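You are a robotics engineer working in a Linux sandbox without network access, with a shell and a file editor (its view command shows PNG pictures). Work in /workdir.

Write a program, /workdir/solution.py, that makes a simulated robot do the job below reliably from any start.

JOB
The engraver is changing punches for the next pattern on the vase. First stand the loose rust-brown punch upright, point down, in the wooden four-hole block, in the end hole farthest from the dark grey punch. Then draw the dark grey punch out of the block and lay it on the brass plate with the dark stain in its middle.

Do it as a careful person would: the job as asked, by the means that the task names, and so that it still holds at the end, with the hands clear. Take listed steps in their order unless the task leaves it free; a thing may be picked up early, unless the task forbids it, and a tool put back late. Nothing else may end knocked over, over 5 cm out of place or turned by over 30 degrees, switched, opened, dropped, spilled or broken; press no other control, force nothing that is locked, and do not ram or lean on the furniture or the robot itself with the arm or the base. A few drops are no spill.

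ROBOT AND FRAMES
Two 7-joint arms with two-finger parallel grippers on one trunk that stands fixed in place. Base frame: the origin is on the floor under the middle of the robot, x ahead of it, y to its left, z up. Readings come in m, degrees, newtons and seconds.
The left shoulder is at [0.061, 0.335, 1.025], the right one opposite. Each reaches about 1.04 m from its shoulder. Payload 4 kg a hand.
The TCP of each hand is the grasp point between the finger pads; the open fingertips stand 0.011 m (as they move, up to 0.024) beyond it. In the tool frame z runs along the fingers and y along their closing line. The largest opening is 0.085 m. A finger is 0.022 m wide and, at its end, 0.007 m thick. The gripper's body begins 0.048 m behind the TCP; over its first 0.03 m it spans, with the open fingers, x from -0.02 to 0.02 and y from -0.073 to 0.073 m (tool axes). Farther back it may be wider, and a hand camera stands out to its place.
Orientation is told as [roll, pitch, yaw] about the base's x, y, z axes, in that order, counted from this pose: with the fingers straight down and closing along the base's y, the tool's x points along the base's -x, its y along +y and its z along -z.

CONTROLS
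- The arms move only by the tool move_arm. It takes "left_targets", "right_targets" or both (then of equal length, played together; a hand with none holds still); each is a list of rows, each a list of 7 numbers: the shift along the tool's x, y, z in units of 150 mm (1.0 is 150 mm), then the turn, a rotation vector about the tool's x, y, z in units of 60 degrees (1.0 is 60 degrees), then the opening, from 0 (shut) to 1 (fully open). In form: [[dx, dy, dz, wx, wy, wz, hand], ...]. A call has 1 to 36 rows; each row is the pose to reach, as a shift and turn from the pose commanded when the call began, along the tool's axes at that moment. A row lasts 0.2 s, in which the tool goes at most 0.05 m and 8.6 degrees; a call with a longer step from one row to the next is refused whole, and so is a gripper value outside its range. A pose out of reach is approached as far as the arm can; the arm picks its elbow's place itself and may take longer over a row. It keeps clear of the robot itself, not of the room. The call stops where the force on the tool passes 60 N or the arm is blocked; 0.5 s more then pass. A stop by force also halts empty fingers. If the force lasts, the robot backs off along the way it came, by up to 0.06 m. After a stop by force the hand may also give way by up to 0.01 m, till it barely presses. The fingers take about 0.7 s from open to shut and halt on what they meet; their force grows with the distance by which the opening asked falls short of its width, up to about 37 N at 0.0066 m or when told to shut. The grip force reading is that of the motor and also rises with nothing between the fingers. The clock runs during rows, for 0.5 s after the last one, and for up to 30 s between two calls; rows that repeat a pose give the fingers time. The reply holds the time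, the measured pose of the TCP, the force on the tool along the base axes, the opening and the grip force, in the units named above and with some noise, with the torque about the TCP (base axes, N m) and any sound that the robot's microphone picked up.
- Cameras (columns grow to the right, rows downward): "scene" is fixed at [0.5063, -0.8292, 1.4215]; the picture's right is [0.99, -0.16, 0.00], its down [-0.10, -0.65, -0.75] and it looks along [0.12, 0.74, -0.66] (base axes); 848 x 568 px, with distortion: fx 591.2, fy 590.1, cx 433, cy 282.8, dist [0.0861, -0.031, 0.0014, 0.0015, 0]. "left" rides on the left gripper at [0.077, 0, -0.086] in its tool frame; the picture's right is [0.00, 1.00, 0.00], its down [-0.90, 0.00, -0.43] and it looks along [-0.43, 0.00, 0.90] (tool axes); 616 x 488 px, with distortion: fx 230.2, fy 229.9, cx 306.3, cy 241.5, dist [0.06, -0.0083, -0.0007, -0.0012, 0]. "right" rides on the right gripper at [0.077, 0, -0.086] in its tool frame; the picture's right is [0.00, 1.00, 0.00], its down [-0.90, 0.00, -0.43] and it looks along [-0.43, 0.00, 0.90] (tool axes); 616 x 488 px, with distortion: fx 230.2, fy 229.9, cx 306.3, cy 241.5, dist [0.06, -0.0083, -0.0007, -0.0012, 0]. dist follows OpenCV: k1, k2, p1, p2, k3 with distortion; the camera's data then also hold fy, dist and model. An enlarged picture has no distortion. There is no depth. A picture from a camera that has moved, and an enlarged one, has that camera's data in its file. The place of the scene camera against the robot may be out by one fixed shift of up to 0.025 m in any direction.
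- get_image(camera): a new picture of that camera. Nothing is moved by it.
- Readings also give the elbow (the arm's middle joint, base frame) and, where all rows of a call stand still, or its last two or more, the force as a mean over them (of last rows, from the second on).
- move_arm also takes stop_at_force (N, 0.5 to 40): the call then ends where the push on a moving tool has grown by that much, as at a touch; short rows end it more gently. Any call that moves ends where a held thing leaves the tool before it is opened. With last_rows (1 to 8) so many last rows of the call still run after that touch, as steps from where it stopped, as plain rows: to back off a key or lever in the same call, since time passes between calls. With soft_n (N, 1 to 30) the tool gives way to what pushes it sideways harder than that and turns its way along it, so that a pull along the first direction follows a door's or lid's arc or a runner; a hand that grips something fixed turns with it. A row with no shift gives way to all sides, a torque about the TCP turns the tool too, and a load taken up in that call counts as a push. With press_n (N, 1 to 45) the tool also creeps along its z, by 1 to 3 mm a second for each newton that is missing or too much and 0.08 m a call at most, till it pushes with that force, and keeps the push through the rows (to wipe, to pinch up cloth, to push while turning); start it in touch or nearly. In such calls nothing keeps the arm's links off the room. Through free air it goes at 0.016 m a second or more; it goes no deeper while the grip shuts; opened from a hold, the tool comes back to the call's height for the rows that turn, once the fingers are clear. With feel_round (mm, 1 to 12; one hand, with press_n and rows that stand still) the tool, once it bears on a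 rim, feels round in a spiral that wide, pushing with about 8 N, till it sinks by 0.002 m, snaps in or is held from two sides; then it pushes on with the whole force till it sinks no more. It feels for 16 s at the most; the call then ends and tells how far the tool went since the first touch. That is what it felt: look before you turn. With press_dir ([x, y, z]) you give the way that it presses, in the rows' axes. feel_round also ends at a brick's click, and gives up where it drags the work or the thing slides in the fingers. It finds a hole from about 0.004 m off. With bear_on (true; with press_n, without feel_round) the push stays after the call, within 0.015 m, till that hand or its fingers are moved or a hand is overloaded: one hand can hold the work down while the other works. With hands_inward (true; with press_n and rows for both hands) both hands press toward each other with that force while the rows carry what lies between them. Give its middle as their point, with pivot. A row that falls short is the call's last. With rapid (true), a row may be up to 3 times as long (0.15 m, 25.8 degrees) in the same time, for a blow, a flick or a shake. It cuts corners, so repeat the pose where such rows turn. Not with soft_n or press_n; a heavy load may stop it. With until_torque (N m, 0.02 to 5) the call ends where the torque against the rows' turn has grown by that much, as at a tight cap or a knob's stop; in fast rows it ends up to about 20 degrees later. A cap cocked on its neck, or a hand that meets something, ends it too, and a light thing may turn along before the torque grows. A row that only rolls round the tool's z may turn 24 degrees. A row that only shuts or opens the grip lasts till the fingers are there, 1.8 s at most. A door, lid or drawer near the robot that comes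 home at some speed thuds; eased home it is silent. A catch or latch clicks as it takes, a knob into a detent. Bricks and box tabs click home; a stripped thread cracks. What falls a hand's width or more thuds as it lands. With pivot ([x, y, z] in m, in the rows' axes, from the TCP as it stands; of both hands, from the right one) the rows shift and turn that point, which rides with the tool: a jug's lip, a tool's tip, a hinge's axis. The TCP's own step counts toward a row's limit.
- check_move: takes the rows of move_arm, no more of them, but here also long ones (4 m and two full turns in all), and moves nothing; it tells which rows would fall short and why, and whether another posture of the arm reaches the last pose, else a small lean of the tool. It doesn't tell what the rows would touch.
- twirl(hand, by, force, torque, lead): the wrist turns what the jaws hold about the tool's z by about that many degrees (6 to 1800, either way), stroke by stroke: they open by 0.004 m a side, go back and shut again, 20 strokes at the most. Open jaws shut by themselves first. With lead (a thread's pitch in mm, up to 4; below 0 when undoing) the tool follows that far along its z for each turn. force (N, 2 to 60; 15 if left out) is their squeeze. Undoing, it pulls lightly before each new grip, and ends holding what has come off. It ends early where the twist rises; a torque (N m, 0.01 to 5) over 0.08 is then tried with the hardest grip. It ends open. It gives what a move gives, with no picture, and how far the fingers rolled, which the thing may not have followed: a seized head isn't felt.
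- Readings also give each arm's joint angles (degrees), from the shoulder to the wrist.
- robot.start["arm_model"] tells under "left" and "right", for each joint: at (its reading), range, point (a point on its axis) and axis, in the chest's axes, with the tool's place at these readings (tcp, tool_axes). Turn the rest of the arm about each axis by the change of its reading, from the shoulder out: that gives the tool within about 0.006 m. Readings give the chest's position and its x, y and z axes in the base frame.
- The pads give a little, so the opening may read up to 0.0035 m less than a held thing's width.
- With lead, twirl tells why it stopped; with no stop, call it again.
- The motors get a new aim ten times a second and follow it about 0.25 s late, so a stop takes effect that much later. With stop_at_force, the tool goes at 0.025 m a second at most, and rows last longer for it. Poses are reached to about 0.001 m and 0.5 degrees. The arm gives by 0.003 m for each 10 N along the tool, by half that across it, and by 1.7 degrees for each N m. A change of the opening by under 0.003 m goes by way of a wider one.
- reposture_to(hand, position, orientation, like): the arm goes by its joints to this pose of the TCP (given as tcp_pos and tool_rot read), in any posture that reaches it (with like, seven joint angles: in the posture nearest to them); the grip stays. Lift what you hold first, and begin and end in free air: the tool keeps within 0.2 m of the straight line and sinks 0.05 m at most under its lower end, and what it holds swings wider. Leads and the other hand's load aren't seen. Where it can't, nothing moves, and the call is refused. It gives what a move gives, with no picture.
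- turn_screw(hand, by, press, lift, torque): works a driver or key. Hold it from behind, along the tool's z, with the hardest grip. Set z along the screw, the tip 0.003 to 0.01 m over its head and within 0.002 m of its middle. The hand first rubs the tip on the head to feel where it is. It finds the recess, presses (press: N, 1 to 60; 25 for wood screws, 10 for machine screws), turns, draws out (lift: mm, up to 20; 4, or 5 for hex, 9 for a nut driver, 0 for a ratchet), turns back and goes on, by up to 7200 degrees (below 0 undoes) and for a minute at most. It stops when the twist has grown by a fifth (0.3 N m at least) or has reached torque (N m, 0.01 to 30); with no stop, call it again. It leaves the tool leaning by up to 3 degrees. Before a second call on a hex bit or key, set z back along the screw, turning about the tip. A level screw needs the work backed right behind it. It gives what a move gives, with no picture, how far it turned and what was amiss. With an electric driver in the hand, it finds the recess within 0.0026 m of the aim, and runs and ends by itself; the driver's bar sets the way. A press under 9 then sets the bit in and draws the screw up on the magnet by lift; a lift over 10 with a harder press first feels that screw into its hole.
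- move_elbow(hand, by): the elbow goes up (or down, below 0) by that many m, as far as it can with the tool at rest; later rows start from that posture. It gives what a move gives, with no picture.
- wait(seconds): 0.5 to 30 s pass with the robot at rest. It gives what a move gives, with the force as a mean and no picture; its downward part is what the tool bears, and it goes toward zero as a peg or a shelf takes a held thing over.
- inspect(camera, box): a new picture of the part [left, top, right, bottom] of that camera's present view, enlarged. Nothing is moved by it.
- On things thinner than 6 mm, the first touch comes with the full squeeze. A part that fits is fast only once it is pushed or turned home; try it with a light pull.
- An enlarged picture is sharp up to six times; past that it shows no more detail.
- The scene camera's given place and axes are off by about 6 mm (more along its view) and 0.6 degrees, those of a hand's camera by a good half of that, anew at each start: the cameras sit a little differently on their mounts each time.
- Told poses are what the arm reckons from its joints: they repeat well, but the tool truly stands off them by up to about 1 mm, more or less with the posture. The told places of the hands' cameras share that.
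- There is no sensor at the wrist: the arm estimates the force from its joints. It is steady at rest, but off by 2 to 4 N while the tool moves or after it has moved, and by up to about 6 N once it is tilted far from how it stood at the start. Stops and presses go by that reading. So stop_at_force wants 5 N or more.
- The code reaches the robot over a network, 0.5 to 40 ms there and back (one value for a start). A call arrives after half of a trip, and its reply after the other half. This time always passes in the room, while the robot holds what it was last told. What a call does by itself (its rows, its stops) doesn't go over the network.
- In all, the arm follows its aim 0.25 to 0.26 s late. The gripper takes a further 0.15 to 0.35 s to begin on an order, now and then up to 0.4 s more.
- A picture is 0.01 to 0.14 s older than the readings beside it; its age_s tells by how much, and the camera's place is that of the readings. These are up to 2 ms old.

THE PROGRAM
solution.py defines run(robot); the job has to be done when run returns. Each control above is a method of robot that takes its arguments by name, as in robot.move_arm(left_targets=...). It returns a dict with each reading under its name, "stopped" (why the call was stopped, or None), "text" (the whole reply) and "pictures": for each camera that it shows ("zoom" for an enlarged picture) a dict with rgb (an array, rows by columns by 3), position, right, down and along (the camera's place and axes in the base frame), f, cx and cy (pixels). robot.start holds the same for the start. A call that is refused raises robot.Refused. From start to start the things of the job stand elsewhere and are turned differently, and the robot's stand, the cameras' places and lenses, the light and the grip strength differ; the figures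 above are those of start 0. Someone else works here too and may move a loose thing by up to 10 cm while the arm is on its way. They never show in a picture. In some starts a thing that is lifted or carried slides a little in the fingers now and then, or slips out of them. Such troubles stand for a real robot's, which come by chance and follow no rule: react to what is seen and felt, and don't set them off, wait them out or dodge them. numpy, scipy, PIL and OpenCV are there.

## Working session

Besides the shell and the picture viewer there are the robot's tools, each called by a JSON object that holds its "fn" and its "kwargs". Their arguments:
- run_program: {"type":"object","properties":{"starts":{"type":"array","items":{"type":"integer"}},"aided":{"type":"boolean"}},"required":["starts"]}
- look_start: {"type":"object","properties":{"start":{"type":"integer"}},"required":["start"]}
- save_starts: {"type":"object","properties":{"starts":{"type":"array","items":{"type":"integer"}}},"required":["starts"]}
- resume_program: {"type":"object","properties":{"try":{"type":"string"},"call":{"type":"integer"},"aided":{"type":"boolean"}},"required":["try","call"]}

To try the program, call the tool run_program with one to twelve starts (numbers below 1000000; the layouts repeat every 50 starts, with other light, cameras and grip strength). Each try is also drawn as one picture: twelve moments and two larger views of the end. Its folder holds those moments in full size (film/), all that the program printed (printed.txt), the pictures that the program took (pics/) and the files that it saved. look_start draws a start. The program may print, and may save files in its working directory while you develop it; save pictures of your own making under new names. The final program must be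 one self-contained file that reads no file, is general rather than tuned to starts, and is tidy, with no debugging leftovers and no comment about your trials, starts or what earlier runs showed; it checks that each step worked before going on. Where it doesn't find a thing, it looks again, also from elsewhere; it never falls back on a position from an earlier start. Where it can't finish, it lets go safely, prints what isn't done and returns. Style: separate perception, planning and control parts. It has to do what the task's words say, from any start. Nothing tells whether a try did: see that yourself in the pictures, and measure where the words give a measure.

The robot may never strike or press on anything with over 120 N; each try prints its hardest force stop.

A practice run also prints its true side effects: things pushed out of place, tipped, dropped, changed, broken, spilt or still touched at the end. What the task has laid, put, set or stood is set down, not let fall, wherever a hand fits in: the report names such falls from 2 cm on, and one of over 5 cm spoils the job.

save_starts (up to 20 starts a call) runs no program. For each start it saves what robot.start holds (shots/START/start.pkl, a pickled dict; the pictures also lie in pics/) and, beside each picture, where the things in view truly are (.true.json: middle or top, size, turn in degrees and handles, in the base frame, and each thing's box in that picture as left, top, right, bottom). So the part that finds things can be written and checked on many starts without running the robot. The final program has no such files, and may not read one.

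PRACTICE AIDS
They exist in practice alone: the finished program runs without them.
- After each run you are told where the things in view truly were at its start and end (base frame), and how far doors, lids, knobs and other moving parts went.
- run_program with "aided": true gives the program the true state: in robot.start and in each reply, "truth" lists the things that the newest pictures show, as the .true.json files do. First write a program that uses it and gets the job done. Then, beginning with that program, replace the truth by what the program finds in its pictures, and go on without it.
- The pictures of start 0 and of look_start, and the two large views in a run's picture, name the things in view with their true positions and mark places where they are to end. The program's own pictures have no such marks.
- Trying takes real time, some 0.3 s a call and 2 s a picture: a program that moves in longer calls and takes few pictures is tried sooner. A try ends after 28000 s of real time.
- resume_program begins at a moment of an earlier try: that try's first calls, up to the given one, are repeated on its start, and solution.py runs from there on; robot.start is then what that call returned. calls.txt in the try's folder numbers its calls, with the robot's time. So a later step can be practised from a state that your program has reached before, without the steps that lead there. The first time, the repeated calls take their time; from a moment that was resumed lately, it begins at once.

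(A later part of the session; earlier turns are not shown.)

```bash
cd /workdir; ls; wc -l src/*.py; cat src/0_head.py src/a_geometry.py src/b_views.py
```

```text
dev
pics
runs
shots
solution.py
src
start0
   44 src/0_head.py
  162 src/a_geometry.py
  163 src/b_views.py
  172 src/c_block.py
  193 src/d_punch.py
  228 src/e_plan.py
  152 src/f_arm.py
  410 src/g_job.py
 1524 total
"""Change the engraver's punches: stand the brown one in the block, lay the grey one on the plate.

A punch is held near the fingertips with the hand slanted along it, so that one grip serves both a
lying and an upright punch, and the hand's own camera sees the point.

Parts: geometry, perception (pictures -> things), planning (things -> poses), control (poses ->
motion), and the job, which strings them together and checks each step.
Lengths are in metres and angles in degrees, in the base frame unless said otherwise.
"""
from contextlib import suppress
from dataclasses import dataclass, field, replace
from functools import cached_property
from itertools import chain, islice, product
from typing import NamedTuple

import cv2
import numpy as np
from scipy.optimize import least_squares, minimize
from scipy.spatial.transform import Rotation

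# The things of the job
BLOCK_SIZE = np.array([0.170, 0.080, 0.052])
HOLE_OFFSETS = (-0.06, -0.02, 0.02, 0.06)       # along the block, from its middle
HOLE_WIDTH, HOLE_DEPTH = 0.014, 0.040
PUNCH_LENGTH, PUNCH_RADIUS = 0.115, 0.0045
BARE_POINT, TAPER = 0.009, 0.033                # from the point: bright steel, then the dark taper
BARE_RADIUS = {"brown": 0.0027, "grey": 0.0020}  # where the bright steel ends
PLATE_RADIUS, PLATE_HEIGHT, PLATE_FLOOR = 0.099, 0.020, 0.003

# The robot (tool frame, but for the shoulders)
SHOULDERS = {"left": np.array([0.061, 0.335, 1.025]), "right": np.array([0.061, -0.335, 1.025])}
FINGERS_DOWN = np.diag([-1.0, 1.0, -1.0])       # the tool's axes at roll = pitch = yaw = 0
HAND_CAMERA = np.array([0.077, 0.0, -0.086])
HAND_CAMERA_AXES = np.array([[0.0, 1.0, 0.0], [-0.9027, 0.0, -0.4302], [-0.4302, 0.0, 0.9027]]).T
WRIST = np.array([0.0, 0.0, -0.31])
PAD_CORNER = np.array([-0.011, 0.0, 0.0243])    # of the nearly shut fingers, away from the camera
FULL_OPENING = 0.085

UP = np.array([0.0, 0.0, 1.0])
CAMERA_AXES = ("right", "down", "along")


class Trouble(Exception):
    """A step did not work out; the message says what was seen or felt."""
# ======================================================================================
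# Geometry
# ======================================================================================

def unit(v):
    v = np.asarray(v, float)
    return v / np.maximum(np.linalg.norm(v, axis=-1, keepdims=True), 1e-12)


def heading(degrees):
    """The level unit vector at this angle from the base's x axis."""
    a = np.radians(degrees)
    return np.array([np.cos(a), np.sin(a), 0.0])


def bearing(v):
    """The angle of a vector from the base's x axis, seen from above."""
    return float(np.degrees(np.arctan2(v[1], v[0])))


def angle_between(a, b):
    return float(np.degrees(np.arccos(np.clip(unit(a) @ unit(b), -1.0, 1.0))))


def level_distance(a, b):
    return float(np.linalg.norm((a - b)[:2]))


def wrap(degrees, near=0.0):
    """The same angle, within half a turn of `near`."""
    return (degrees - near + 180.0) % 360.0 - 180.0 + near


def turn(axis, degrees):
    """The matrix of a turn about an axis."""
    return Rotation.from_rotvec(unit(axis) * degrees, degrees=True).as_matrix()


def first(things):
    """The first of these that is not None, or None."""
    return next((thing for thing in things if thing is not None), None)


@dataclass(frozen=True)
class Pose:
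    """A place of the TCP with roll, pitch and yaw. The yaw counts whole turns of the wrist too."""
    position: np.ndarray
    angles: np.ndarray

    @classmethod
    def from_axes(cls, axes, rough_yaw):
        """The pose at the origin that has these axes."""
        roll, pitch, yaw = Rotation.from_matrix(axes @ FINGERS_DOWN).as_euler("xyz", degrees=True)
        return cls(np.zeros(3), np.array([roll, pitch, wrap(yaw, rough_yaw)]))

    @cached_property
    def axes(self):
        return Rotation.from_euler("xyz", self.angles, degrees=True).as_matrix() @ FINGERS_DOWN

    def to_base(self, points):
        return self.position + points @ self.axes.T

    def to_tool(self, points):
        return (points - self.position) @ self.axes

    def shifted(self, by):
        return Pose(self.position + by, self.angles)

    def putting(self, point, place):
        """Shifted so that a point of the tool frame comes to a place."""
        return self.shifted(place - self.to_base(point))

    def backed(self, distance):
        """Drawn back along the fingers."""
        return self.shifted(-self.axes[:, 2] * distance)

    def raised_to(self, height):
        return self.shifted(UP * max(height - self.position[2], 0.0))

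    def toward(self, other, share):
        return Pose(self.position + share * (other.position - self.position),
                    self.angles + share * (other.angles - self.angles))


@dataclass(frozen=True)
class Punch:
    colour: str
    point: np.ndarray
    axis: np.ndarray        # from the head to the point

    def at(self, distance):
        """The place on its axis so far from the point."""
        return self.point - np.multiply.outer(distance, self.axis)

    @property
    def middle(self):
        return self.at(PUNCH_LENGTH / 2)

    @property
    def ends(self):
        return self.at(np.array([0.0, PUNCH_LENGTH]))

    @property
    def lean(self):
        """Its angle from upright, point down."""
        return angle_between(self.axis, -UP)

    def nearest(self, points):
        """The places on its axis that are nearest to these points."""
        return self.at(np.clip((self.point - points) @ self.axis, 0.0, PUNCH_LENGTH))

    def shifted(self, by):
        return Punch(self.colour, self.point + by, self.axis)

    def reversed(self):
        """The punch that has its dark part in the same place, but its point at the other end."""
        return Punch(self.colour, self.at(PUNCH_LENGTH + BARE_POINT), -self.axis)

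    def to_base(self, pose):
        return Punch(self.colour, pose.to_base(self.point), pose.axes @ self.axis)

    def to_tool(self, pose):
        return Punch(self.colour, pose.to_tool(self.point), self.axis @ pose.axes)


@dataclass(frozen=True)
class Block:
    top: np.ndarray         # the middle of its top face
    yaw: float              # of the row of holes

    @property
    def axes(self):
        return np.column_stack([heading(self.yaw), heading(self.yaw + 90), UP])

    @property
    def bench(self):
        """The height of what it stands on."""
        return self.top[2] - BLOCK_SIZE[2]

    def to_base(self, points):
        return self.top + np.asarray(points) @ self.axes.T

    def hole(self, index):
        """The middle of a hole's mouth."""
        return self.to_base([HOLE_OFFSETS[index], 0.0, 0.0])

    def corners(self):
        return self.to_base(np.array(list(product((-0.5, 0.5), (-0.5, 0.5), (0.0, -1.0)))) * BLOCK_SIZE)

    def from_middle(self, points):
        return (points - self.top) @ self.axes + UP * BLOCK_SIZE[2] / 2

    def outside_by(self, points):
        """How far points are from the solid block."""
        return np.linalg.norm(np.maximum(np.abs(self.from_middle(points)) - BLOCK_SIZE / 2, 0.0), axis=-1)

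    def hides(self, points, eye):
        """Which points lie behind the block, as seen from the eye."""
        origin, half = self.from_middle(eye), BLOCK_SIZE / 2 + (0.002, 0.002, -0.002)
        sight = self.from_middle(points) - origin + 1e-9
        crossings = np.array([(-half - origin) / sight, (half - origin) / sight])
        return crossings.min(axis=0).max(axis=-1) < np.minimum(crossings.max(axis=0).min(axis=-1), 1.0)
# ======================================================================================
# Perception: pictures, and fitting models of edges to them
# ======================================================================================

class Edges(NamedTuple):
    """Samples of a model's edges. The picture's `channel` rises across each toward `outward`."""
    channel: str
    points: np.ndarray
    tangents: np.ndarray
    outward: np.ndarray
    weights: np.ndarray

    def placed(self, frame):
        """The same edges in the base frame, if they are given in that of a pose or a block."""
        return self._replace(points=frame.to_base(self.points), tangents=self.tangents @ frame.axes.T,
                             outward=self.outward @ frame.axes.T)


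def straight_edges(channel, lines, count):
    """Edges from lines given as (one end, other end, outward, weight), `count` samples on each."""
    a, b, outward, weights = (np.repeat(np.array(part, float), count, axis=0) for part in zip(*lines))
    share = np.tile((np.arange(count) + 0.5) / count, len(lines))[:, None]
    return Edges(channel, a + share * (b - a), unit(b - a), outward, weights)


class View:
    """A picture with its camera's model.

    `mount` corrects the told camera: a shift and a rotation vector in its own axes.
    `opening` is that of the fingers in front of a hand's camera, and `screen` a block that may hide things.
    """
    FULL_CONTRAST = {"light": 0.35, "not brown": 0.4, "not grey": 0.4, "not wood": 0.10, "not brass": 0.10}

    def __init__(self, picture, mount=np.zeros(6), opening=None, screen=None):
        self.picture, self.mount, self.opening, self.screen = picture, mount, opening, screen
        self.rgb = np.asarray(picture["rgb"])
        told = Rotation.from_matrix(np.column_stack([picture[name] for name in CAMERA_AXES]))
        self.origin = np.asarray(picture["position"], float) + told.apply(mount[:3])
        self.axes = (told * Rotation.from_rotvec(mount[3:])).as_matrix()
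        self.focal = np.array([picture["f"], picture.get("fy", picture["f"])], float)
        self.centre = np.array([picture["cx"], picture["cy"]], float)
        self.dist = np.asarray(picture.get("dist", np.zeros(5)), float)

    def shifted(self, by):
        """The same picture, taken to be from a slightly different place."""
        return View({**self.picture, "position": self.picture["position"] + by}, self.mount, self.opening)

    def screened(self, block):
        """The same picture, for looking at things that a block may hide."""
        return View(self.picture, self.mount, self.opening, block)

    def project(self, points):
        local = (points - self.origin) @ self.axes
        x, y = np.moveaxis(local[..., :2] / np.maximum(local[..., 2:], 1e-3), -1, 0)
        k1, k2, p1, p2, k3 = self.dist
        r2 = np.minimum(x * x + y * y, 3.0)
        gain = 1 + r2 * (k1 + r2 * (k2 + r2 * k3))
        return np.stack([x * gain + 2 * p1 * x * y + p2 * (r2 + 2 * x * x),
                         y * gain + 2 * p2 * x * y + p1 * (r2 + 2 * y * y)], -1) * self.focal + self.centre

    def rays(self, pixels):
        flat = (np.asarray(pixels, float).reshape(-1, 1, 2) - self.centre) / self.focal
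        flat = cv2.undistortPoints(flat, np.eye(3), self.dist).reshape(-1, 2)
        return unit(np.column_stack([flat, np.ones(len(flat))]) @ self.axes.T)

    def pixels_per_metre(self, points):
        return self.focal[0] / np.maximum((points - self.origin) @ self.axes[:, 2], 1e-3)

    def shows(self, points):
        """Which points lie in the picture, past the fingers or between them, and not behind the screen."""
        right, down, along = np.moveaxis((points - self.origin) @ self.axes, -1, 0)
        pixels = self.project(points)
        seen = np.all((pixels > 2) & (pixels < np.array(self.rgb.shape[1::-1]) - 3), axis=-1) & (along > 0.02)
        if self.opening is not None:
            between = np.abs(right) < 3.2 * min(self.opening, 0.03) * along
            seen &= down < np.where(between, 0.6, 0.08) * along
        return seen if self.screen is None else seen & ~self.screen.hides(points, self.origin)

    @cached_property
    def channels(self):
        """Log brightness, and hues measured from the grey of the room, so that colour casts drop out."""
        rgb = self.rgb.astype(np.float32)
        light = np.log(cv2.GaussianBlur(rgb.mean(axis=2), (0, 0), 0.6) + 25)
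        r, g, b = cv2.split(np.log(cv2.GaussianBlur(rgb, (0, 0), 1.0) + 6))
        red, yellow = r - g, g - b
        greyish = (light > np.median(light)) & (red + yellow < 0.33)
        if greyish.any():
            red, yellow = red - np.median(red[greyish]), yellow - np.median(yellow[greyish])
        return {"light": light, "rust": red - 0.6 * np.maximum(yellow, 0.0),
                "not brown": light - 1.5 * np.clip(red, 0.0, 0.3),
                "not grey": light + 2.5 * np.clip(yellow, -0.25, 0.0),
                "not wood": -np.clip(np.minimum(red, 1.3 * yellow), 0.0, 0.16),
                "not brass": -np.clip(yellow - 1.2 * np.maximum(red - 0.06, 0.0), 0.0, 0.2)}

    def sample(self, channel, pixels):
        flat = np.clip(pixels, -1e4, 1e4).astype(np.float32).reshape(-1, pixels.shape[-2], 2)
        values = cv2.remap(self.channels[channel], flat, None, cv2.INTER_LINEAR, borderMode=cv2.BORDER_REPLICATE)
        return values.reshape(pixels.shape[:-1])

    def edge_frames(self, edges):
        """Where the samples of edges lie in the picture, their outward normals, and what each counts."""
        pixels = self.project(edges.points)
        along = unit(self.project(edges.points + 1e-4 * edges.tangents) - pixels)
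        normals = np.stack([along[..., 1], -along[..., 0]], -1)
        outward = self.project(edges.points + 1e-4 * edges.outward) - pixels
        normals *= np.sign((normals * outward).sum(-1, keepdims=True))
        return pixels, normals, edges.weights * self.shows(edges.points)

    def contrast(self, edges, gap):
        """How clearly each sample of the edges is there (-1 to 1), and what it counts."""
        pixels, normals, weights = self.edge_frames(edges)
        step = normals * np.maximum(gap * self.pixels_per_metre(edges.points), 1.5)[..., None]
        rise = self.sample(edges.channel, pixels + step) - self.sample(edges.channel, pixels - step)
        return np.clip(rise / self.FULL_CONTRAST[edges.channel], -1.0, 1.0), weights

    def find_edges(self, edges, reach):
        """The steepest rise within `reach` of each sample: its pixel, its normal, and its weight."""
        pixels, normals, weights = self.edge_frames(edges)
        span = np.clip(reach * self.pixels_per_metre(edges.points), 2.0, 40.0)[:, None]
        offsets = np.arange(-np.ceil(span.max()) - 2, np.ceil(span.max()) + 2.1, 0.5)
        lines = pixels[:, None] + offsets[:, None] * normals[:, None]
        along = normals[:, None, ::-1] * [1, -1]
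        profile = sum(self.sample(edges.channel, lines + k * along) for k in (-1.2, 0.0, 1.2)) / 3
        rise, offsets = profile[:, 4:] - profile[:, :-4], offsets[2:-2]
        best = np.argmax((rise * np.maximum(1 - 0.6 * (offsets / span) ** 2, 0.0))[:, 1:-1], axis=1) + 1
        before, peak, after = (rise[np.arange(len(rise)), best + k] for k in (-1, 0, 1))
        between = np.clip(0.5 * (after - before) / np.maximum(2 * peak - before - after, 1e-6), -1.0, 1.0)
        found = pixels + (offsets[best] + 0.5 * between)[:, None] * normals
        return found, normals, weights * np.clip(2 * peak / self.FULL_CONTRAST[edges.channel], 0.0, 1.0)


def support(view, model_edges, gap):
    """How well a view bears out a model, from -1 to 1. Leading axes of the edges are alternatives."""
    total = weight = 0.0
    for edges in model_edges:
        contrast, weights = view.contrast(edges, gap)
        total, weight = total + (contrast * weights).sum(-1), weight + weights.sum(-1)
    whole = sum(np.sum(edges.weights, axis=-1) for edges in model_edges)
    return total / np.maximum(weight, 0.4 * whole + 1e-9)


def fit_edges(views, model, spread, reaches, start=None):
    """The parameters with which `model(parameters, view)` lies best on the edges in the views.

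    Parameters are expected within about `spread` of zero. Edges are sought within each of the
    `reaches` in turn, and those that disagree with the rest lose their say.
    """
    spread = np.asarray(spread, float)
    scaled = np.zeros(len(spread)) if start is None else start / spread
    for reach in reaches:
        sought = [[view.find_edges(edges, reach) for edges in model(scaled * spread, view)] for view in views]

        def misfit(guess):
            parts = [guess]
            for view, finds in zip(views, sought):
                for edges, (found, normals, weights) in zip(model(guess * spread, view), finds):
                    off = ((view.project(edges.points) - found) * normals).sum(-1)
                    slack = np.maximum(0.25 * reach * view.pixels_per_metre(edges.points), 0.6)
                    parts.append(np.sign(off) * np.sqrt(2 * weights * np.log1p((off / slack) ** 2)))
            return np.concatenate(parts)

        scaled = least_squares(misfit, scaled, max_nfev=12, xtol=1e-4, ftol=1e-4).x
    return scaled * spread
```

```bash
cd /workdir; cat src/e_plan.py src/f_arm.py
```

```text
# ======================================================================================
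# Planning
# ======================================================================================

SLANT = 30.0            # of the hand along a punch that is to be stood up or drawn out
GRIP_AT = 0.076         # from the point: near the centre of weight, and clear of the block
GRIPS = (GRIP_AT, 0.055, 0.095, 0.038)
SKEWS = (0, 5, -5, 10, -10, 18, -18, 28, -28, 40, -40)
WRIST_REACH = 0.715     # from the shoulder
TRAVEL_HEIGHT = 0.25    # over the bench: a punch that hangs from the hand clears one in the block
RESTING_SLOPE = 0.035   # of a punch as it is let go of in its hole
WORK_OPENING = 0.024
OUTWARD = {"left": 1.0, "right": -1.0}


@dataclass
class World:
    """What has been seen so far."""
    safe_height: float
    block: Block = None
    standing: dict = field(default_factory=dict)    # the punches in the block, by hole
    plate: np.ndarray = None

    def see_block(self, block):
        """Take over a new sighting of the block. Its holes keep their numbers and their punches."""
        if self.block is not None:
            block = Block(block.top, self.block.yaw + wrap(2 * (block.yaw - self.block.yaw)) / 2)
            self.standing = {hole: punch.shifted(block.hole(hole) - self.block.hole(hole))
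                             for hole, punch in self.standing.items()}
        self.block, self.safe_height = block, block.bench + TRAVEL_HEIGHT

    def on_bench(self, place):
        return np.array([place[0], place[1], self.block.bench])

    def room_around(self, points, ignoring=None):
        """How far points are from the bench, the block, the plate's rim and the punches in the block."""
        rooms = [points[:, 2] - self.block.bench, self.block.outside_by(points)]
        rooms += [np.linalg.norm(points - punch.nearest(points), axis=1) - PUNCH_RADIUS
                  for punch in self.standing.values() if punch is not ignoring]
        if self.plate is not None:
            off = points - self.plate - UP * PLATE_HEIGHT
            rooms.append(np.hypot(np.linalg.norm(off[:, :2], axis=1) - PLATE_RADIUS, off[:, 2]))
        return np.min(rooms, axis=0)


class Grasp(NamedTuple):
    side: str
    pose: Pose
    opening: float
    held: Punch         # in the tool frame


def hand_balls(opening):
    """Balls that cover the hand and its camera: their centres in the tool frame, and their radii."""
    balls = [(*HAND_CAMERA, 0.03), (0.04, 0.0, -0.1, 0.03)] + [(0.0, 0.0, z, 0.045) for z in (-0.1, -0.16, -0.22)]
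    for side in (-1.0, 1.0):
        balls += [(x, side * (opening / 2 + 0.004), 0.018, 0.005) for x in (-0.006, 0.006)]
        balls += [(0.0, side * (opening / 2 + 0.006), 0.0, 0.011), (0.0, side * (opening / 2 + 0.014), -0.022, 0.015),
                  (0.0, side * (opening / 4 + 0.036), -0.055, 0.021)]
    balls = np.array(balls)
    return balls[:, :3], balls[:, 3]


def wrist_offset(side, pose):
    return pose.to_base(WRIST) - SHOULDERS[side]


def feasible(side, pose, opening, world, ignoring=None):
    """Whether the arm is long enough for a pose, and the hand fits in there just before it touches down."""
    if np.linalg.norm(wrist_offset(side, pose)) > WRIST_REACH:
        return False
    centres, radii = hand_balls(opening)
    return np.min(world.room_around(pose.to_base(centres) + UP * 0.006, ignoring) - radii) > 0.002


def drawn_in(side, pose):
    """The pose, moved toward the shoulder at the same height if the arm is too short for it."""
    offset = wrist_offset(side, pose)
    level, most = np.linalg.norm(offset[:2]), np.sqrt(max(WRIST_REACH ** 2 - offset[2] ** 2, 0.01))
    return pose if level <= most else pose.shifted(offset * [1, 1, 0] * (most / level - 1))


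def sides_for(place):
    """Both sides, that of the nearer shoulder first."""
    return sorted(OUTWARD, key=lambda side: level_distance(place, SHOULDERS[side]))


def usable_yaw(side, yaw):
    """The same yaw, counted within the turns that this wrist can make."""
    return wrap(yaw, 145.0 * OUTWARD[side])


def line(start, goal, step=0.035):
    """Poses along a straight way, close enough together for the arm's rows."""
    count = max(np.linalg.norm(goal.position - start.position) / step, np.linalg.norm(goal.angles - start.angles) / 6.5)
    return [start.toward(goal, share) for share in np.linspace(0, 1, max(int(np.ceil(count)), 1) + 1)[1:]]


def route(side, start, goal, safe_height):
    """Poses that lead up, across and down to the goal."""
    corners = [start, start.raised_to(safe_height), goal.raised_to(safe_height), goal]
    return [drawn_in(side, pose) for a, b in zip(corners, corners[1:]) for pose in line(a, b, 0.028)]


def viewpoint(target, distance, pitch, yaw):
    """The pose that has a target in the middle of what the hand's camera sees past the fingers."""
    return Pose(target, np.array([0.0, pitch, yaw])).putting(HAND_CAMERA + [0.0, 0.0, distance], target)


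def overview(side, target, elevation, safe_height, short_by):
    """A pose for looking at a target, or at a place short of it, from the robot's side and from above."""
    yaw = bearing(target - SHOULDERS[side]) + 40.0 * OUTWARD[side]
    pose = viewpoint(target - heading(yaw) * short_by, 0.33, elevation - 90.0, yaw)
    return drawn_in(side, pose.raised_to(safe_height))


def side_view(side, target, other_yaw):
    """A pose for looking at a target across the other hand, which points at it with this yaw."""
    azimuth = other_yaw - 65.0 * OUTWARD[side]
    return drawn_in(side, viewpoint(target, 0.36, 55.0, usable_yaw(side, azimuth + 180.0)))


def rest_pose(side, safe_height):
    """A pose out of the other arm's way."""
    return Pose(np.array([0.48, 0.48 * OUTWARD[side], safe_height + 0.03]), np.array([0.0, 0.0, 70.0 * OUTWARD[side]]))


def holding(colour, slant, depth, grip=GRIP_AT, backwards=False):
    """A punch in the tool frame, `depth` inside the leading corner of pads that are slanted along it."""
    along, _, ahead = turn((0, 1, 0), -slant).T
    axis = -along if backwards else along
    return Punch(colour, PAD_CORNER - ahead * depth + axis * grip, axis)


def grip_of(held):
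    """How far from its point a held punch is gripped."""
    return (held.point - PAD_CORNER) @ held.axis


def points_ahead(held):
    """Whether a held punch's point stands well out from the fingers, in sight of the hand's camera."""
    return held.axis[0] > 0 and grip_of(held) > 0.064


def pose_for(held, punch, angles):
    """The pose nearest to these angles that brings a held punch to where `punch` is."""
    rough = Pose(np.zeros(3), np.asarray(angles, float))
    axis = rough.axes @ held.axis
    swing = turn(np.cross(axis, punch.axis), angle_between(axis, punch.axis))
    return Pose.from_axes(swing @ rough.axes, angles[2]).putting(held.point, punch.point)


def level_pose(side, held, punch):
    """The pose that brings a held punch to where a lying one is, with the camera on top."""
    way = np.sign(held.axis[0])
    slant = np.degrees(np.arctan2(way * held.axis[2], way * held.axis[0]))
    return pose_for(held, punch, (0.0, slant, usable_yaw(side, bearing(way * punch.axis) + 180.0)))


def upright_poses(side, held, punch):
    """Poses that bring a held punch to where a standing one is, the easiest on the wrist first."""
    slant = np.degrees(np.arctan2(held.axis[2], held.axis[0]))
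    return [pose_for(held, punch, (0.0, slant - 90.0, yaw * OUTWARD[side]))
            for yaw in (12, 24, 0, 36, -12, 50, -24, 65, 80)]


def in_hole(colour, block, hole, height=-HOLE_DEPTH):
    """A punch over a hole, with its point this high over the mouth.

    The hole is wider than the punch. It is let go of barely leaning, away from the robot, and all
    but resting on the rim, since toppling across the hole would make its point skid.
    """
    away = max((heading(block.yaw + angle) for angle in (0, 90, 180, 270)), key=lambda way: way[0])
    foot = away * (HOLE_WIDTH / 2 - PUNCH_RADIUS - 0.0003 - HOLE_DEPTH * RESTING_SLOPE)
    return Punch(colour, block.hole(hole) + foot + UP * height, -unit(UP + away * RESTING_SLOPE))


def laid_at(colour, place, point_bearing):
    """A punch lying with its middle on a place."""
    axis = heading(point_bearing)
    return Punch(colour, place + UP * PUNCH_RADIUS + axis * PUNCH_LENGTH / 2, axis)


def stand_poses(side, held, world, hole):
    """Poses in which the hand stands what it holds in a hole, if it is held fit for that."""
    if not points_ahead(held) or not 0.25 < held.axis[2] < 0.75:
        return []
    poses = upright_poses(side, held, in_hole(held.colour, world.block, hole))
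    return [pose for pose in poses if feasible(side, pose, WORK_OPENING, world, world.standing.get(hole))]


def lay_poses(side, held, world, place):
    """Poses in which the hand lays what it holds on a place, the easiest on the arm first."""
    poses = [level_pose(side, held, laid_at(held.colour, place, angle)) for angle in range(0, 360, 15)]
    return sorted((pose for pose in poses if feasible(side, pose, WORK_OPENING, world)),
                  key=lambda pose: abs(pose.angles[2] - 110.0 * OUTWARD[side])
                  + 1500.0 * max(np.linalg.norm(wrist_offset(side, pose)) - 0.65, 0.0))


def lying_grasps(punch, world, sides=tuple(OUTWARD), skews=SKEWS, grips=GRIPS):
    """Ways to pick up a lying punch. Pads that come down askew turn it as they shut, and reach farther."""
    for skew, grip, slant, backwards, side in product(skews, grips, (SLANT, 0.0, 50.0), (False, True), sides):
        held = holding(punch.colour, slant, PUNCH_RADIUS, grip, backwards)
        axis = turn(UP, skew) @ punch.axis
        pose = level_pose(side, held, Punch(punch.colour, punch.at(grip) + axis * grip, axis))
        opening = WORK_OPENING + 0.0002 * abs(skew)
        if feasible(side, pose, opening, world):
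            yield Grasp(side, pose, opening, held)


def standing_grasps(punch, world, sides):
    """Ways to take hold of a punch in the block."""
    held = holding(punch.colour, SLANT, 0.007)
    for side in sides:
        for pose in upright_poses(side, held, punch):
            if feasible(side, pose, 1.5 * WORK_OPENING, world, punch):
                yield Grasp(side, pose, 1.5 * WORK_OPENING, held)


def handy_lay_poses(side, held, world, places, delivers):
    """Poses that lay a held punch on a free place so that the next grasp of it `delivers`."""
    for place in places:
        for pose in lay_poses(side, held, world, place):
            laid = held.to_base(pose)
            ways = (lying_grasps(laid, world, skews=[skew], grips=[GRIP_AT]) for skew in (-5, 5))
            if all(any(delivers(grasp.side, grasp.held) for grasp in grasps) for grasps in ways):
                yield pose
                break
# ======================================================================================
# Control
# ======================================================================================

class Arm:
    """One arm with its gripper and its camera."""
    ROWS_PER_CALL = 36
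    TOUCH_FORCE = 6.0
    RESTING_JOINTS = [-45.0, 25.0, -35.0, 88.0, 15.0, 72.0, 115.0]

    def __init__(self, robot, side):
        self.robot, self.side = robot, side
        self.opening = FULL_OPENING
        self.load = None                # the punch in the hand, in the tool frame
        self.mount, self.mount_support = np.zeros(6), 0.5
        forearm = np.subtract(robot.start[f"{side}_tcp_pos"], robot.start[f"{side}_elbow"])
        wrist_roll = robot.start[f"{side}_joint angles"][6]
        self.note(robot.start, bearing(forearm) + OUTWARD[side] * (180.0 - wrist_roll))

    @property
    def calibrated(self):
        return self.mount_support > 0.85

    def note(self, reply, rough_yaw):
        roll, pitch, yaw = reply[f"{self.side}_tool_rot"]
        self.pose = Pose(np.array(reply[f"{self.side}_tcp_pos"]), np.array([roll, pitch, wrap(yaw, rough_yaw)]))
        self.width = reply[f"{self.side}_grip_width"]
        self.joints = np.array(reply[f"{self.side}_joint angles"])

    def rows(self, poses):
        turns = Rotation.from_matrix([self.pose.axes.T @ pose.axes for pose in poses]).as_rotvec(degrees=True)
        rows = [[*self.pose.to_tool(pose.position) / 0.15, *rotvec / 60.0, self.opening / FULL_OPENING]
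                for pose, rotvec in zip(poses, turns)]
        return {f"{self.side}_targets": np.array(rows).tolist()}

    def can_follow(self, poses):
        samples = np.unique(np.linspace(0, len(poses) - 1, self.ROWS_PER_CALL).round().astype(int))
        try:
            return "fall short" not in self.robot.check_move(**self.rows([poses[k] for k in samples]))["text"]
        except self.robot.Refused:
            return False

    def follow(self, poses, **options):
        """Move through poses. Returns why the arm stopped on the way, or None."""
        while poses:
            poses = line(self.pose, poses[0])[:-1] + poses
            part, poses = poses[:self.ROWS_PER_CALL], poses[self.ROWS_PER_CALL:]
            try:
                reply = self.robot.move_arm(**self.rows(part), **options)
            except self.robot.Refused as refusal:
                raise Trouble(f"the {self.side} arm refused a move: {refusal}") from None
            self.note(reply, part[len(part) // 2].angles[2])
            if self.load is not None and self.width < PUNCH_RADIUS:
                self.load = None
                raise Trouble(f"the punch slipped out of the {self.side} hand")
            if reply["stopped"]:
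                return reply["stopped"]
            if np.linalg.norm(self.pose.position - part[-1].position) > 0.012:
                raise Trouble(f"the {self.side} arm fell short of a pose")
        return None

    def move(self, poses, **options):
        """Move through poses where nothing should be in the way."""
        stopped = self.follow(poses, **options)
        if stopped:
            raise Trouble(f"the {self.side} arm was stopped: {stopped}")

    def travel(self, goal, safe_height):
        self.move(route(self.side, self.pose, goal, safe_height))

    def slide(self, goal, step=0.02):
        self.move([drawn_in(self.side, pose) for pose in line(self.pose, goal, step)])

    def ease(self, goal):
        """Move slowly in a straight line, ready to stop at anything in the way."""
        self.move(line(self.pose, goal, 0.005), stop_at_force=2 * self.TOUCH_FORCE)

    def touch_down(self, distance):
        """Lower the hand by up to this distance. Returns whether it or its load touched something."""
        poses = line(self.pose, self.pose.shifted(-UP * distance), 0.002)
        return self.follow(poses, stop_at_force=self.TOUCH_FORCE) is not None

    def relax(self):
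        """At the resting place: take the usual posture again, if the elbow has wandered from it."""
        if self.load is None and np.max(np.abs(self.joints - self.RESTING_JOINTS)) > 20.0:
            with suppress(self.robot.Refused):
                self.note(self.robot.reposture_to(hand=self.side, position=self.pose.position.tolist(),
                                                  orientation=wrap(self.pose.angles).tolist(),
                                                  like=self.RESTING_JOINTS), self.pose.angles[2])

    def set_opening(self, opening):
        self.opening = opening
        self.move([self.pose] * 3)

    def release(self, opening):
        self.load = None
        self.set_opening(opening)

    def view_of(self, picture):
        """The view in a picture just taken. Its camera's place tells the pose more steadily than the readings."""
        axes = np.column_stack([picture[name] for name in CAMERA_AXES]) @ HAND_CAMERA_AXES.T
        self.pose = Pose.from_axes(axes, self.pose.angles[2]).putting(HAND_CAMERA, picture["position"])
        return View(picture, self.mount, self.width if self.load is None else 0.0)

    def look(self):
        """A wide view. While the fingers are fully open it also shows how the camera sits."""
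        view = self.view_of(self.robot.get_image(camera=self.side)["pictures"][self.side])
        if self.width > FULL_OPENING - 0.001 and not self.calibrated:
            mount, mount_support = calibrate_mount(view.picture, self.pose)
            if mount_support > self.mount_support:
                self.mount, self.mount_support = mount, mount_support
        return self.view_of(view.picture)

    def zoom(self, points, margin):
        """An enlarged view of these points and a margin round them."""
        lens = View({**self.robot.start["pictures"][self.side], "position": self.pose.to_base(HAND_CAMERA),
                     **dict(zip(CAMERA_AXES, (self.pose.axes @ HAND_CAMERA_AXES).T))}, self.mount)
        pixels, size = lens.project(points), np.array(lens.rgb.shape[1::-1])
        needed = np.ptp(pixels, axis=0) + 2 * margin * lens.pixels_per_metre(points).max()
        half = size * np.clip(np.max(needed / size), 0.2, 0.95) / 2
        middle = np.clip((pixels.min(axis=0) + pixels.max(axis=0)) / 2, half, size - half)
        box = np.concatenate([middle - half, middle + half]).round().astype(int).tolist()
        return self.view_of(self.robot.inspect(camera=self.side, box=box)["pictures"]["zoom"])


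class Arms:
    """Both arms: one works at a time, while the other rests or watches."""

    def __init__(self, robot, world):
        self.world = world
        self.by_side = {side: Arm(robot, side) for side in OUTWARD}

    def __iter__(self):
        return iter(self.by_side.values())

    def other(self, arm):
        return first(each for each in self if each is not arm)

    def rest(self, arm):
        pose = rest_pose(arm.side, self.world.safe_height)
        if np.linalg.norm(arm.pose.position - pose.position) > 0.08 or abs(arm.pose.angles[2] - pose.angles[2]) > 10.0:
            arm.travel(pose, self.world.safe_height)
            arm.relax()

    def use(self, side):
        """The arm on this side, with the other one out of its way."""
        self.rest(self.other(self.by_side[side]))
        return self.by_side[side]

    def nearest(self, place):
        """The arm to look at a place with: one that holds a punch stays over the bench."""
        return self.use(min(sides_for(place), key=lambda side: self.by_side[side].load is None))
```

```bash
cd /workdir; cat src/g_job.py
```

```text
# ======================================================================================
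# The job: looking, handling, and checking
# ======================================================================================

class Scout:
    """Takes the cameras to where they see a thing, and keeps the world up to date."""
    SEARCH = [(0.0, 0.2), (0.0, -0.25), (0.0, 0.5), (0.0, -0.55),       # from the block
              (0.25, 0.15), (0.25, -0.15), (-0.1, 0.1), (-0.1, -0.1)]

    def __init__(self, robot, arms, world):
        self.robot, self.arms, self.world = robot, arms, world

    def scene(self):
        return View(self.robot.get_image(camera="scene")["pictures"]["scene"])

    def over(self, arm, place, elevation, shift=0.0, short_by=0.0):
        """Bring a hand's camera to where it looks down on a place."""
        pose = overview(arm.side, place, elevation, self.world.safe_height, short_by)
        if arm.load is None:
            arm.opening = FULL_OPENING
        arm.travel(pose.shifted(shift), self.world.safe_height)
        return arm

    def stereo(self, arm, points, elevation, across):
        """Two enlarged views of these points, from places that lie apart in the direction `across`."""
        return [self.over(arm, points.mean(axis=0), elevation, across * aside).zoom(points, 0.03)
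                for aside in (-0.06, 0.06)]

    def calibrate(self, arm):
        """Let a hand's camera see its open fingers against the bench, unless it has done so."""
        if not arm.calibrated:
            place = self.world.on_bench(self.world.block.top + (0.0, 0.36 * OUTWARD[arm.side], 0.0))
            self.over(arm, place, 70.0).look()

    def beside(self, watcher, arm, hole):
        """Bring the watcher's camera to where it sees a hole across the other hand."""
        target = self.world.block.hole(hole) + UP * 0.02
        self.calibrate(watcher)
        watcher.opening = FULL_OPENING
        watcher.travel(side_view(watcher.side, target, arm.pose.angles[2]), self.world.safe_height)

    def wide_views(self, likely_places):
        """Views of the likely places, then of the rest of the bench, each with its arm and its place."""
        others = (self.world.block.top + (x, y, 0.0) for x, y in self.SEARCH)
        for place in map(self.world.on_bench, chain(likely_places, others)):
            arm = self.over(self.arms.nearest(place), place, 70.0, short_by=0.06)
            yield arm, arm.look(), place

    def block_places(self):
        if self.world.block is not None:
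            yield self.world.block.top
        yield from (block.top for block in spot_blocks(self.scene()))
        yield from (np.array([0.7, y, self.world.safe_height - TRAVEL_HEIGHT]) for y in (0.0, 0.3, -0.3))

    def find_block(self, elevation):
        """See where the block is and what stands in it."""
        world = self.world
        for place in self.block_places():
            arm = self.over(self.arms.nearest(place), place, elevation)
            block = self.block_in(arm.look())
            if block is None:
                continue
            world.see_block(block)
            heads = [block.hole(hole) + UP * (PUNCH_LENGTH - HOLE_DEPTH) for hole in (0, -1)]
            views = self.stereo(arm, np.vstack([block.corners(), heads]), elevation, arm.pose.axes[:, 1])
            block = refine_block(views, block)
            if block is not None:
                world.see_block(block)
                world.standing = find_standing_punches(views, world.block)
                return
        raise Trouble("the four-hole block is nowhere to be seen")

    def block_in(self, view):
        """The block in a wide view, where it was or elsewhere, or None."""
        return (self.world.block and refine_block([view], self.world.block)) or find_block(view)

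    def find_punch(self, colour, likely_places):
        """A punch, in the block or lying loose."""
        block = self.world.block
        standing = first(punch for punch in self.world.standing.values() if punch.colour == colour)
        if standing is not None:
            return standing
        tried = {side: [] for side in OUTWARD}
        for arm, view, place in self.wide_views(likely_places):
            on_bench = spot_lying_punches(view.screened(block), colour, place, 0.35)
            on_block = [stroke for stroke in spot_lying_punches(view, colour, block.top, 0.15)
                        if block.outside_by(stroke.middle) < 0.03]
            for stroke in untried(on_bench, tried[arm.side])[:3] + untried(on_block, tried[arm.side])[:2]:
                tried[arm.side].append(stroke)
                views = self.stereo(arm, stroke.ends, 70.0, np.cross(UP, stroke.axis))
                punch = confirm_lying_punch([view.screened(block) for view in views], stroke)
                if punch is not None:
                    return punch
        raise Trouble(f"the {colour} punch is nowhere to be seen")

    def plate_places(self):
        if self.world.plate is not None:
            yield self.world.plate
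        plate = find_plate(self.scene(), self.world.on_bench(self.world.block.top))
        if plate is not None:
            yield plate

    def find_plate(self):
        plate = first(find_plate(view, place) for _, view, place in self.wide_views(self.plate_places()))
        if plate is None:
            raise Trouble("the stained brass plate is nowhere to be seen")
        self.world.plate = plate

    def free_places(self):
        """Bare places on the bench, beside the block."""
        for _, view, place in islice(self.wide_views([]), 4):
            yield from find_free_places(view, place)[:60]

    def check_load(self, arm):
        """See how the punch lies in the hand, as far as the hand's own camera shows it."""
        if points_ahead(arm.load):
            self.update_load(arm, [arm.zoom(arm.load.to_base(arm.pose).at(np.array([0.0, GRIP_AT])), 0.03)])

    def watch_load(self, arm, watcher):
        """See how the held punch stands to the block, from the hand itself and from the side."""
        world = self.world
        lower_end = arm.load.to_base(arm.pose).at(np.array([0.0, GRIP_AT]))
        side = watcher.zoom(np.vstack([world.block.corners(), lower_end]), 0.02)
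        block = refine_block([side], world.block)
        if block is None or level_distance(block.top, world.block.top) > 0.008:
            block = self.block_in(watcher.look())
            if block is None:
                raise Trouble("the block is out of sight")
            world.see_block(Block(np.array([*block.top[:2], world.block.top[2]]), block.yaw))
        own_block = refine_block([arm.look()], world.block) or world.block
        own = arm.zoom(lower_end, 0.03)
        self.update_load(arm, [own.shifted(world.block.top - own_block.top), side.shifted(world.block.top - block.top)])

    @staticmethod
    def update_load(arm, views):
        punch = find_held_punch(views, arm.load.to_base(arm.pose), arm.pose)
        if punch is None:
            raise Trouble(f"the punch doesn't show as it should in the {arm.side} hand")
        arm.load = punch.to_tool(arm.pose)


class Handler:
    """Picks punches up and sets them down, looking again just before each touch."""
    HIGH, LOW = 0.085, 0.015        # of a point over its hole
    PAST = 0.016                    # how far a touch aims past what it expects

    def __init__(self, arms, scout, world):
        self.arms, self.scout, self.world = arms, scout, world

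    def reaches(self, side, pose):
        arm = self.arms.use(side)
        return arm.can_follow(route(side, arm.pose, pose, self.world.safe_height))

    def hover(self, arm, poses, height):
        """Go to this height over the first of the poses that the arm can reach."""
        pose = first(pose for pose in poses if self.reaches(arm.side, pose))
        if pose is None:
            raise Trouble(f"the {arm.side} arm has no way to set the punch down there")
        arm.travel(pose.shifted(UP * height), self.world.safe_height)

    def pick(self, punch, destination, delivers):
        """Pick a punch up, if possible with a grasp that `delivers`. Returns the arm that holds it."""
        hole = first(hole for hole, standing in self.world.standing.items() if standing is punch)
        ways = lying_grasps if hole is None else standing_grasps
        grasps = list(ways(punch, self.world, sides_for((punch.middle + destination) / 2)))
        good = (grasp for grasp in grasps if delivers(grasp.side, grasp.held))
        grasp = first(grasp for grasp in chain(good, grasps) if self.reaches(grasp.side, grasp.pose))
        if grasp is None:
            raise Trouble(f"no hand fits round the {punch.colour} punch where it is")
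        arm = self.arms.use(grasp.side)
        self.scout.calibrate(arm)
        arm.opening = grasp.opening
        if hole is None:
            self.close_in_on_lying(arm, punch, grasp)
        else:
            self.close_in_on_standing(arm, hole, grasp)
        arm.set_opening(0.0)
        if not 0.7 < arm.width / (2 * PUNCH_RADIUS) < 1.7:
            arm.set_opening(grasp.opening)
            raise Trouble(f"the fingers shut to {arm.width:.4f} m, which is not the punch")
        arm.load = grasp.held
        self.world.standing.pop(hole, None)
        arm.slide(arm.pose.shifted(UP * (HOLE_DEPTH + 0.02)), 0.008)
        self.scout.check_load(arm)
        return arm

    def close_in_on_lying(self, arm, punch, grasp):
        def corrected(pose, punch):
            seen = track_lying_punch(arm.zoom(punch.ends, 0.025).screened(self.world.block), punch)
            if seen is None:
                raise Trouble(f"the {punch.colour} punch no longer lies where it did")
            return pose.shifted(seen.at(grip_of(grasp.held)) - punch.at(grip_of(grasp.held))), seen

        arm.travel(grasp.pose.backed(0.08), self.world.safe_height)
        pose, punch = corrected(grasp.pose, punch)
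        arm.slide(pose.shifted(UP * 0.035))
        pose, punch = corrected(pose, punch)
        arm.ease(pose.shifted(UP * 0.014))
        pose, punch = corrected(pose, punch)
        arm.slide(pose.shifted(UP * 0.012))
        if not arm.touch_down(0.012 + self.PAST):
            arm.slide(pose.shifted(-UP * 0.002))
        if arm.pose.position[2] > pose.position[2] + 0.006:
            raise Trouble("the fingers met something before they were down beside the punch")

    def close_in_on_standing(self, arm, hole, grasp):
        world = self.world
        planned = world.standing[hole]
        arm.travel(grasp.pose.backed(0.07).shifted(UP * 0.05), world.safe_height)
        block = refine_block([arm.look()], world.block)
        if block is None or level_distance(block.top, world.block.top) > 0.008:
            raise Trouble("the block no longer stands where it did")
        world.see_block(block)
        punch = world.standing[hole]
        arm.ease(grasp.pose.shifted(punch.point - planned.point).backed(0.03))
        punch = track_standing_punch(arm.zoom(punch.at(np.array([HOLE_DEPTH, PUNCH_LENGTH])), 0.015), punch, block)
        if punch is None:
            raise Trouble(f"the {planned.colour} punch no longer stands where it did")
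        arm.ease(grasp.pose.shifted(punch.at(GRIP_AT) - planned.at(GRIP_AT)))

    def stand(self, arm, hole):
        """Stand the held punch in a hole."""
        world, watcher = self.world, self.arms.other(arm)
        if hole in world.standing:
            raise Trouble("another punch stands in the hole")
        self.hover(arm, stand_poses(arm.side, arm.load, world, hole), HOLE_DEPTH + self.HIGH)
        self.scout.beside(watcher, arm, hole)
        for _ in range(3):
            self.aim_at_hole(arm, watcher, hole)
            arm.touch_down(self.LOW + HOLE_DEPTH + self.PAST)
            depth = world.block.top[2] - arm.load.to_base(arm.pose).point[2]
            if -0.006 < depth - HOLE_DEPTH < 0.009:
                arm.release(1.5 * WORK_OPENING)
                arm.slide(arm.pose.backed(0.06), 0.01)
                return
            arm.slide(arm.pose.shifted(UP * (depth + self.LOW)), 0.008)
        raise Trouble(f"the punch stopped {depth:.3f} m deep in its hole")

    def aim_at_hole(self, arm, watcher, hole):
        """Bring the held punch upright just over a hole."""
        world = self.world
        for _ in range(8):
            self.scout.watch_load(arm, watcher)
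            poses = stand_poses(arm.side, arm.load, world, hole)
            if not poses:
                raise Trouble("the punch can't be stood up as it now lies in the fingers")
            punch = arm.load.to_base(arm.pose)
            wanted = in_hole(punch.colour, world.block, hole, self.LOW)
            off = punch.point - wanted.point
            if np.linalg.norm(off * (1, 1, 0.2)) < 0.001 and angle_between(punch.axis, wanted.axis) < 1.2:
                return
            if np.linalg.norm(off[:2]) < 0.03:
                arm.ease(pose_for(arm.load, wanted, arm.pose.angles))
            else:
                self.hover(arm, poses, HOLE_DEPTH + self.HIGH)
                self.scout.beside(watcher, arm, hole)
        raise Trouble("the punch doesn't come to rest over its hole")

    def lay_on_plate(self, arm):
        world = self.world
        for _ in range(4):
            expected = world.plate
            self.hover(arm, lay_poses(arm.side, arm.load, world, expected + UP * PLATE_FLOOR), 0.035)
            self.scout.check_load(arm)
            world.plate = refine_plate(arm.look(), expected)
            if world.plate is None:
                world.plate = expected
                self.scout.find_plate()
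            elif level_distance(world.plate, arm.load.to_base(arm.pose).middle) < 0.012:
                arm.slide(arm.pose.shifted((world.plate - arm.load.to_base(arm.pose).middle) * (1, 1, 0)))
                return self.lay(arm, world.plate[2] + PLATE_FLOOR)
        raise Trouble("the plate doesn't stay where it was seen")

    def lay_aside(self, arm, delivers):
        """Lay the held punch on a bare place, so that it can be picked up in a way that `delivers`."""
        self.hover(arm, handy_lay_poses(arm.side, arm.load, self.world, self.scout.free_places(), delivers), 0.035)
        self.lay(arm, self.world.block.bench)

    def lay(self, arm, surface):
        """Lower the held, level punch onto a surface at this height and let go."""
        def gap():
            return arm.load.to_base(arm.pose).middle[2] - PUNCH_RADIUS - surface

        for _ in range(3):
            if arm.touch_down(gap() + self.PAST) and gap() < 0.01:
                arm.release(WORK_OPENING)
                return arm.slide(arm.pose.shifted(UP * 0.05), 0.01)
        raise Trouble(f"the punch came to rest {gap():.3f} m over where it should lie")

    def let_go(self, arm):
        """Lower the held punch, level, onto whatever is under the hand, and let go."""
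        punch = arm.load.to_base(arm.pose)
        level = level_pose(arm.side, arm.load, laid_at(punch.colour, punch.middle, bearing(punch.axis)))
        arm.slide(level)
        if arm.touch_down(punch.middle[2] - self.world.block.bench + 2 * self.PAST):
            arm.release(WORK_OPENING)
            arm.slide(arm.pose.shifted(UP * 0.05), 0.01)


class Job:
    """Looks at how things stand, takes the step that is due, and looks again."""
    STEPS = ("stand the brown punch in the block", "lay the grey punch on the plate")
    ROUNDS = 14
    PATIENCE = 4        # rounds in a row that may end in trouble
    UPRIGHT = 9.0

    def __init__(self, robot):
        self.world = World(safe_height=min(robot.start[f"{side}_tcp_pos"][2] for side in OUTWARD))
        self.arms = Arms(robot, self.world)
        self.scout = Scout(robot, self.arms, self.world)
        self.handler = Handler(self.arms, self.scout, self.world)
        self.hole = None                                # the one for the brown punch
        self.last_seen = {"brown": [], "grey": []}
        self.set_down = set()                           # the punches last let go of where they belong
        self.straightenings = 3                         # how often a leaning punch may yet be stood anew
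        self.undone = self.STEPS

    def run(self):
        failures = 0
        for number in range(self.ROUNDS):
            failures = 0 if self.attempt(self.take_step, (50.0, 55.0, 45.0)[number % 3]) else failures + 1
            if failures:
                self.recover()
            if not self.undone or failures > self.PATIENCE:
                break
        for arm in self.arms:
            if arm.load is not None:
                self.attempt(self.handler.let_go, arm)
        for arm in self.arms:
            self.attempt(self.arms.rest, arm)
        print(f"Not seen to be done: {'; '.join(self.undone)}." if self.undone else "Both punches are in place.")

    @staticmethod
    def attempt(action, *arguments):
        """Whether an action went through without trouble."""
        try:
            action(*arguments)
        except Trouble as trouble:
            print(f"Trouble: {trouble}.")
            return False
        return True

    def take_step(self, elevation):
        for arm in self.arms:
            self.arms.rest(arm)
        self.scout.find_block(elevation)
        if not self.brown_stands():
            self.undone = self.STEPS
            self.bring("brown", self.world.block.hole(self.hole), self.can_stand,
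                       lambda arm: self.handler.stand(arm, self.hole))
            return
        self.undone, self.straightenings = self.STEPS[1:], 0
        if self.grey_lies():
            self.undone = ()
        else:
            self.bring("grey", self.world.plate, self.can_lay, self.handler.lay_on_plate)

    def can_stand(self, side, held):
        return bool(stand_poses(side, held, self.world, self.hole))

    def can_lay(self, side, held):
        return bool(lay_poses(side, held, self.world, self.world.plate + UP * PLATE_FLOOR))

    def brown_stands(self):
        standing = self.world.standing
        if self.hole is None:
            grey_hole = first(hole for hole, punch in standing.items() if punch.colour == "grey")
            if grey_hole is None:
                raise Trouble("no grey punch shows in the block")
            self.hole = 0 if HOLE_OFFSETS[grey_hole] > 0 else len(HOLE_OFFSETS) - 1
        punch = standing.get(self.hole)
        if punch is None or punch.colour != "brown" or "brown" not in self.set_down:
            return False
        if punch.lean > self.UPRIGHT and self.straightenings > 0:
            self.straightenings -= 1
            return False
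        return True

    def grey_lies(self):
        self.scout.find_plate()
        if "grey" not in self.set_down:
            return False
        off = self.scout.find_punch("grey", [self.world.plate]).middle - self.world.plate
        return np.linalg.norm(off[:2]) < 0.035 and off[2] < PLATE_HEIGHT

    def bring(self, colour, destination, delivers, deliver):
        """Fetch a punch and deliver it, or else lay it where it can be fetched in a better way."""
        self.set_down.discard(colour)
        punch = self.scout.find_punch(colour, self.last_seen[colour])
        self.last_seen[colour] = [punch.middle]
        arm = self.handler.pick(punch, destination, delivers)
        try:
            if delivers(arm.side, arm.load):
                deliver(arm)
                self.set_down.add(colour)
            else:
                self.handler.lay_aside(arm, delivers)
        finally:
            self.last_seen[colour] = [arm.pose.position]

    def recover(self):
        """Get the hands up and empty."""
        for arm in self.arms:
            self.attempt(arm.slide, arm.pose.raised_to(self.world.safe_height), 0.015)
            if arm.load is not None:
                self.attempt(self.handler.lay_aside, arm, lambda side, held: True)


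def run(robot):
    Job(robot).run()
```

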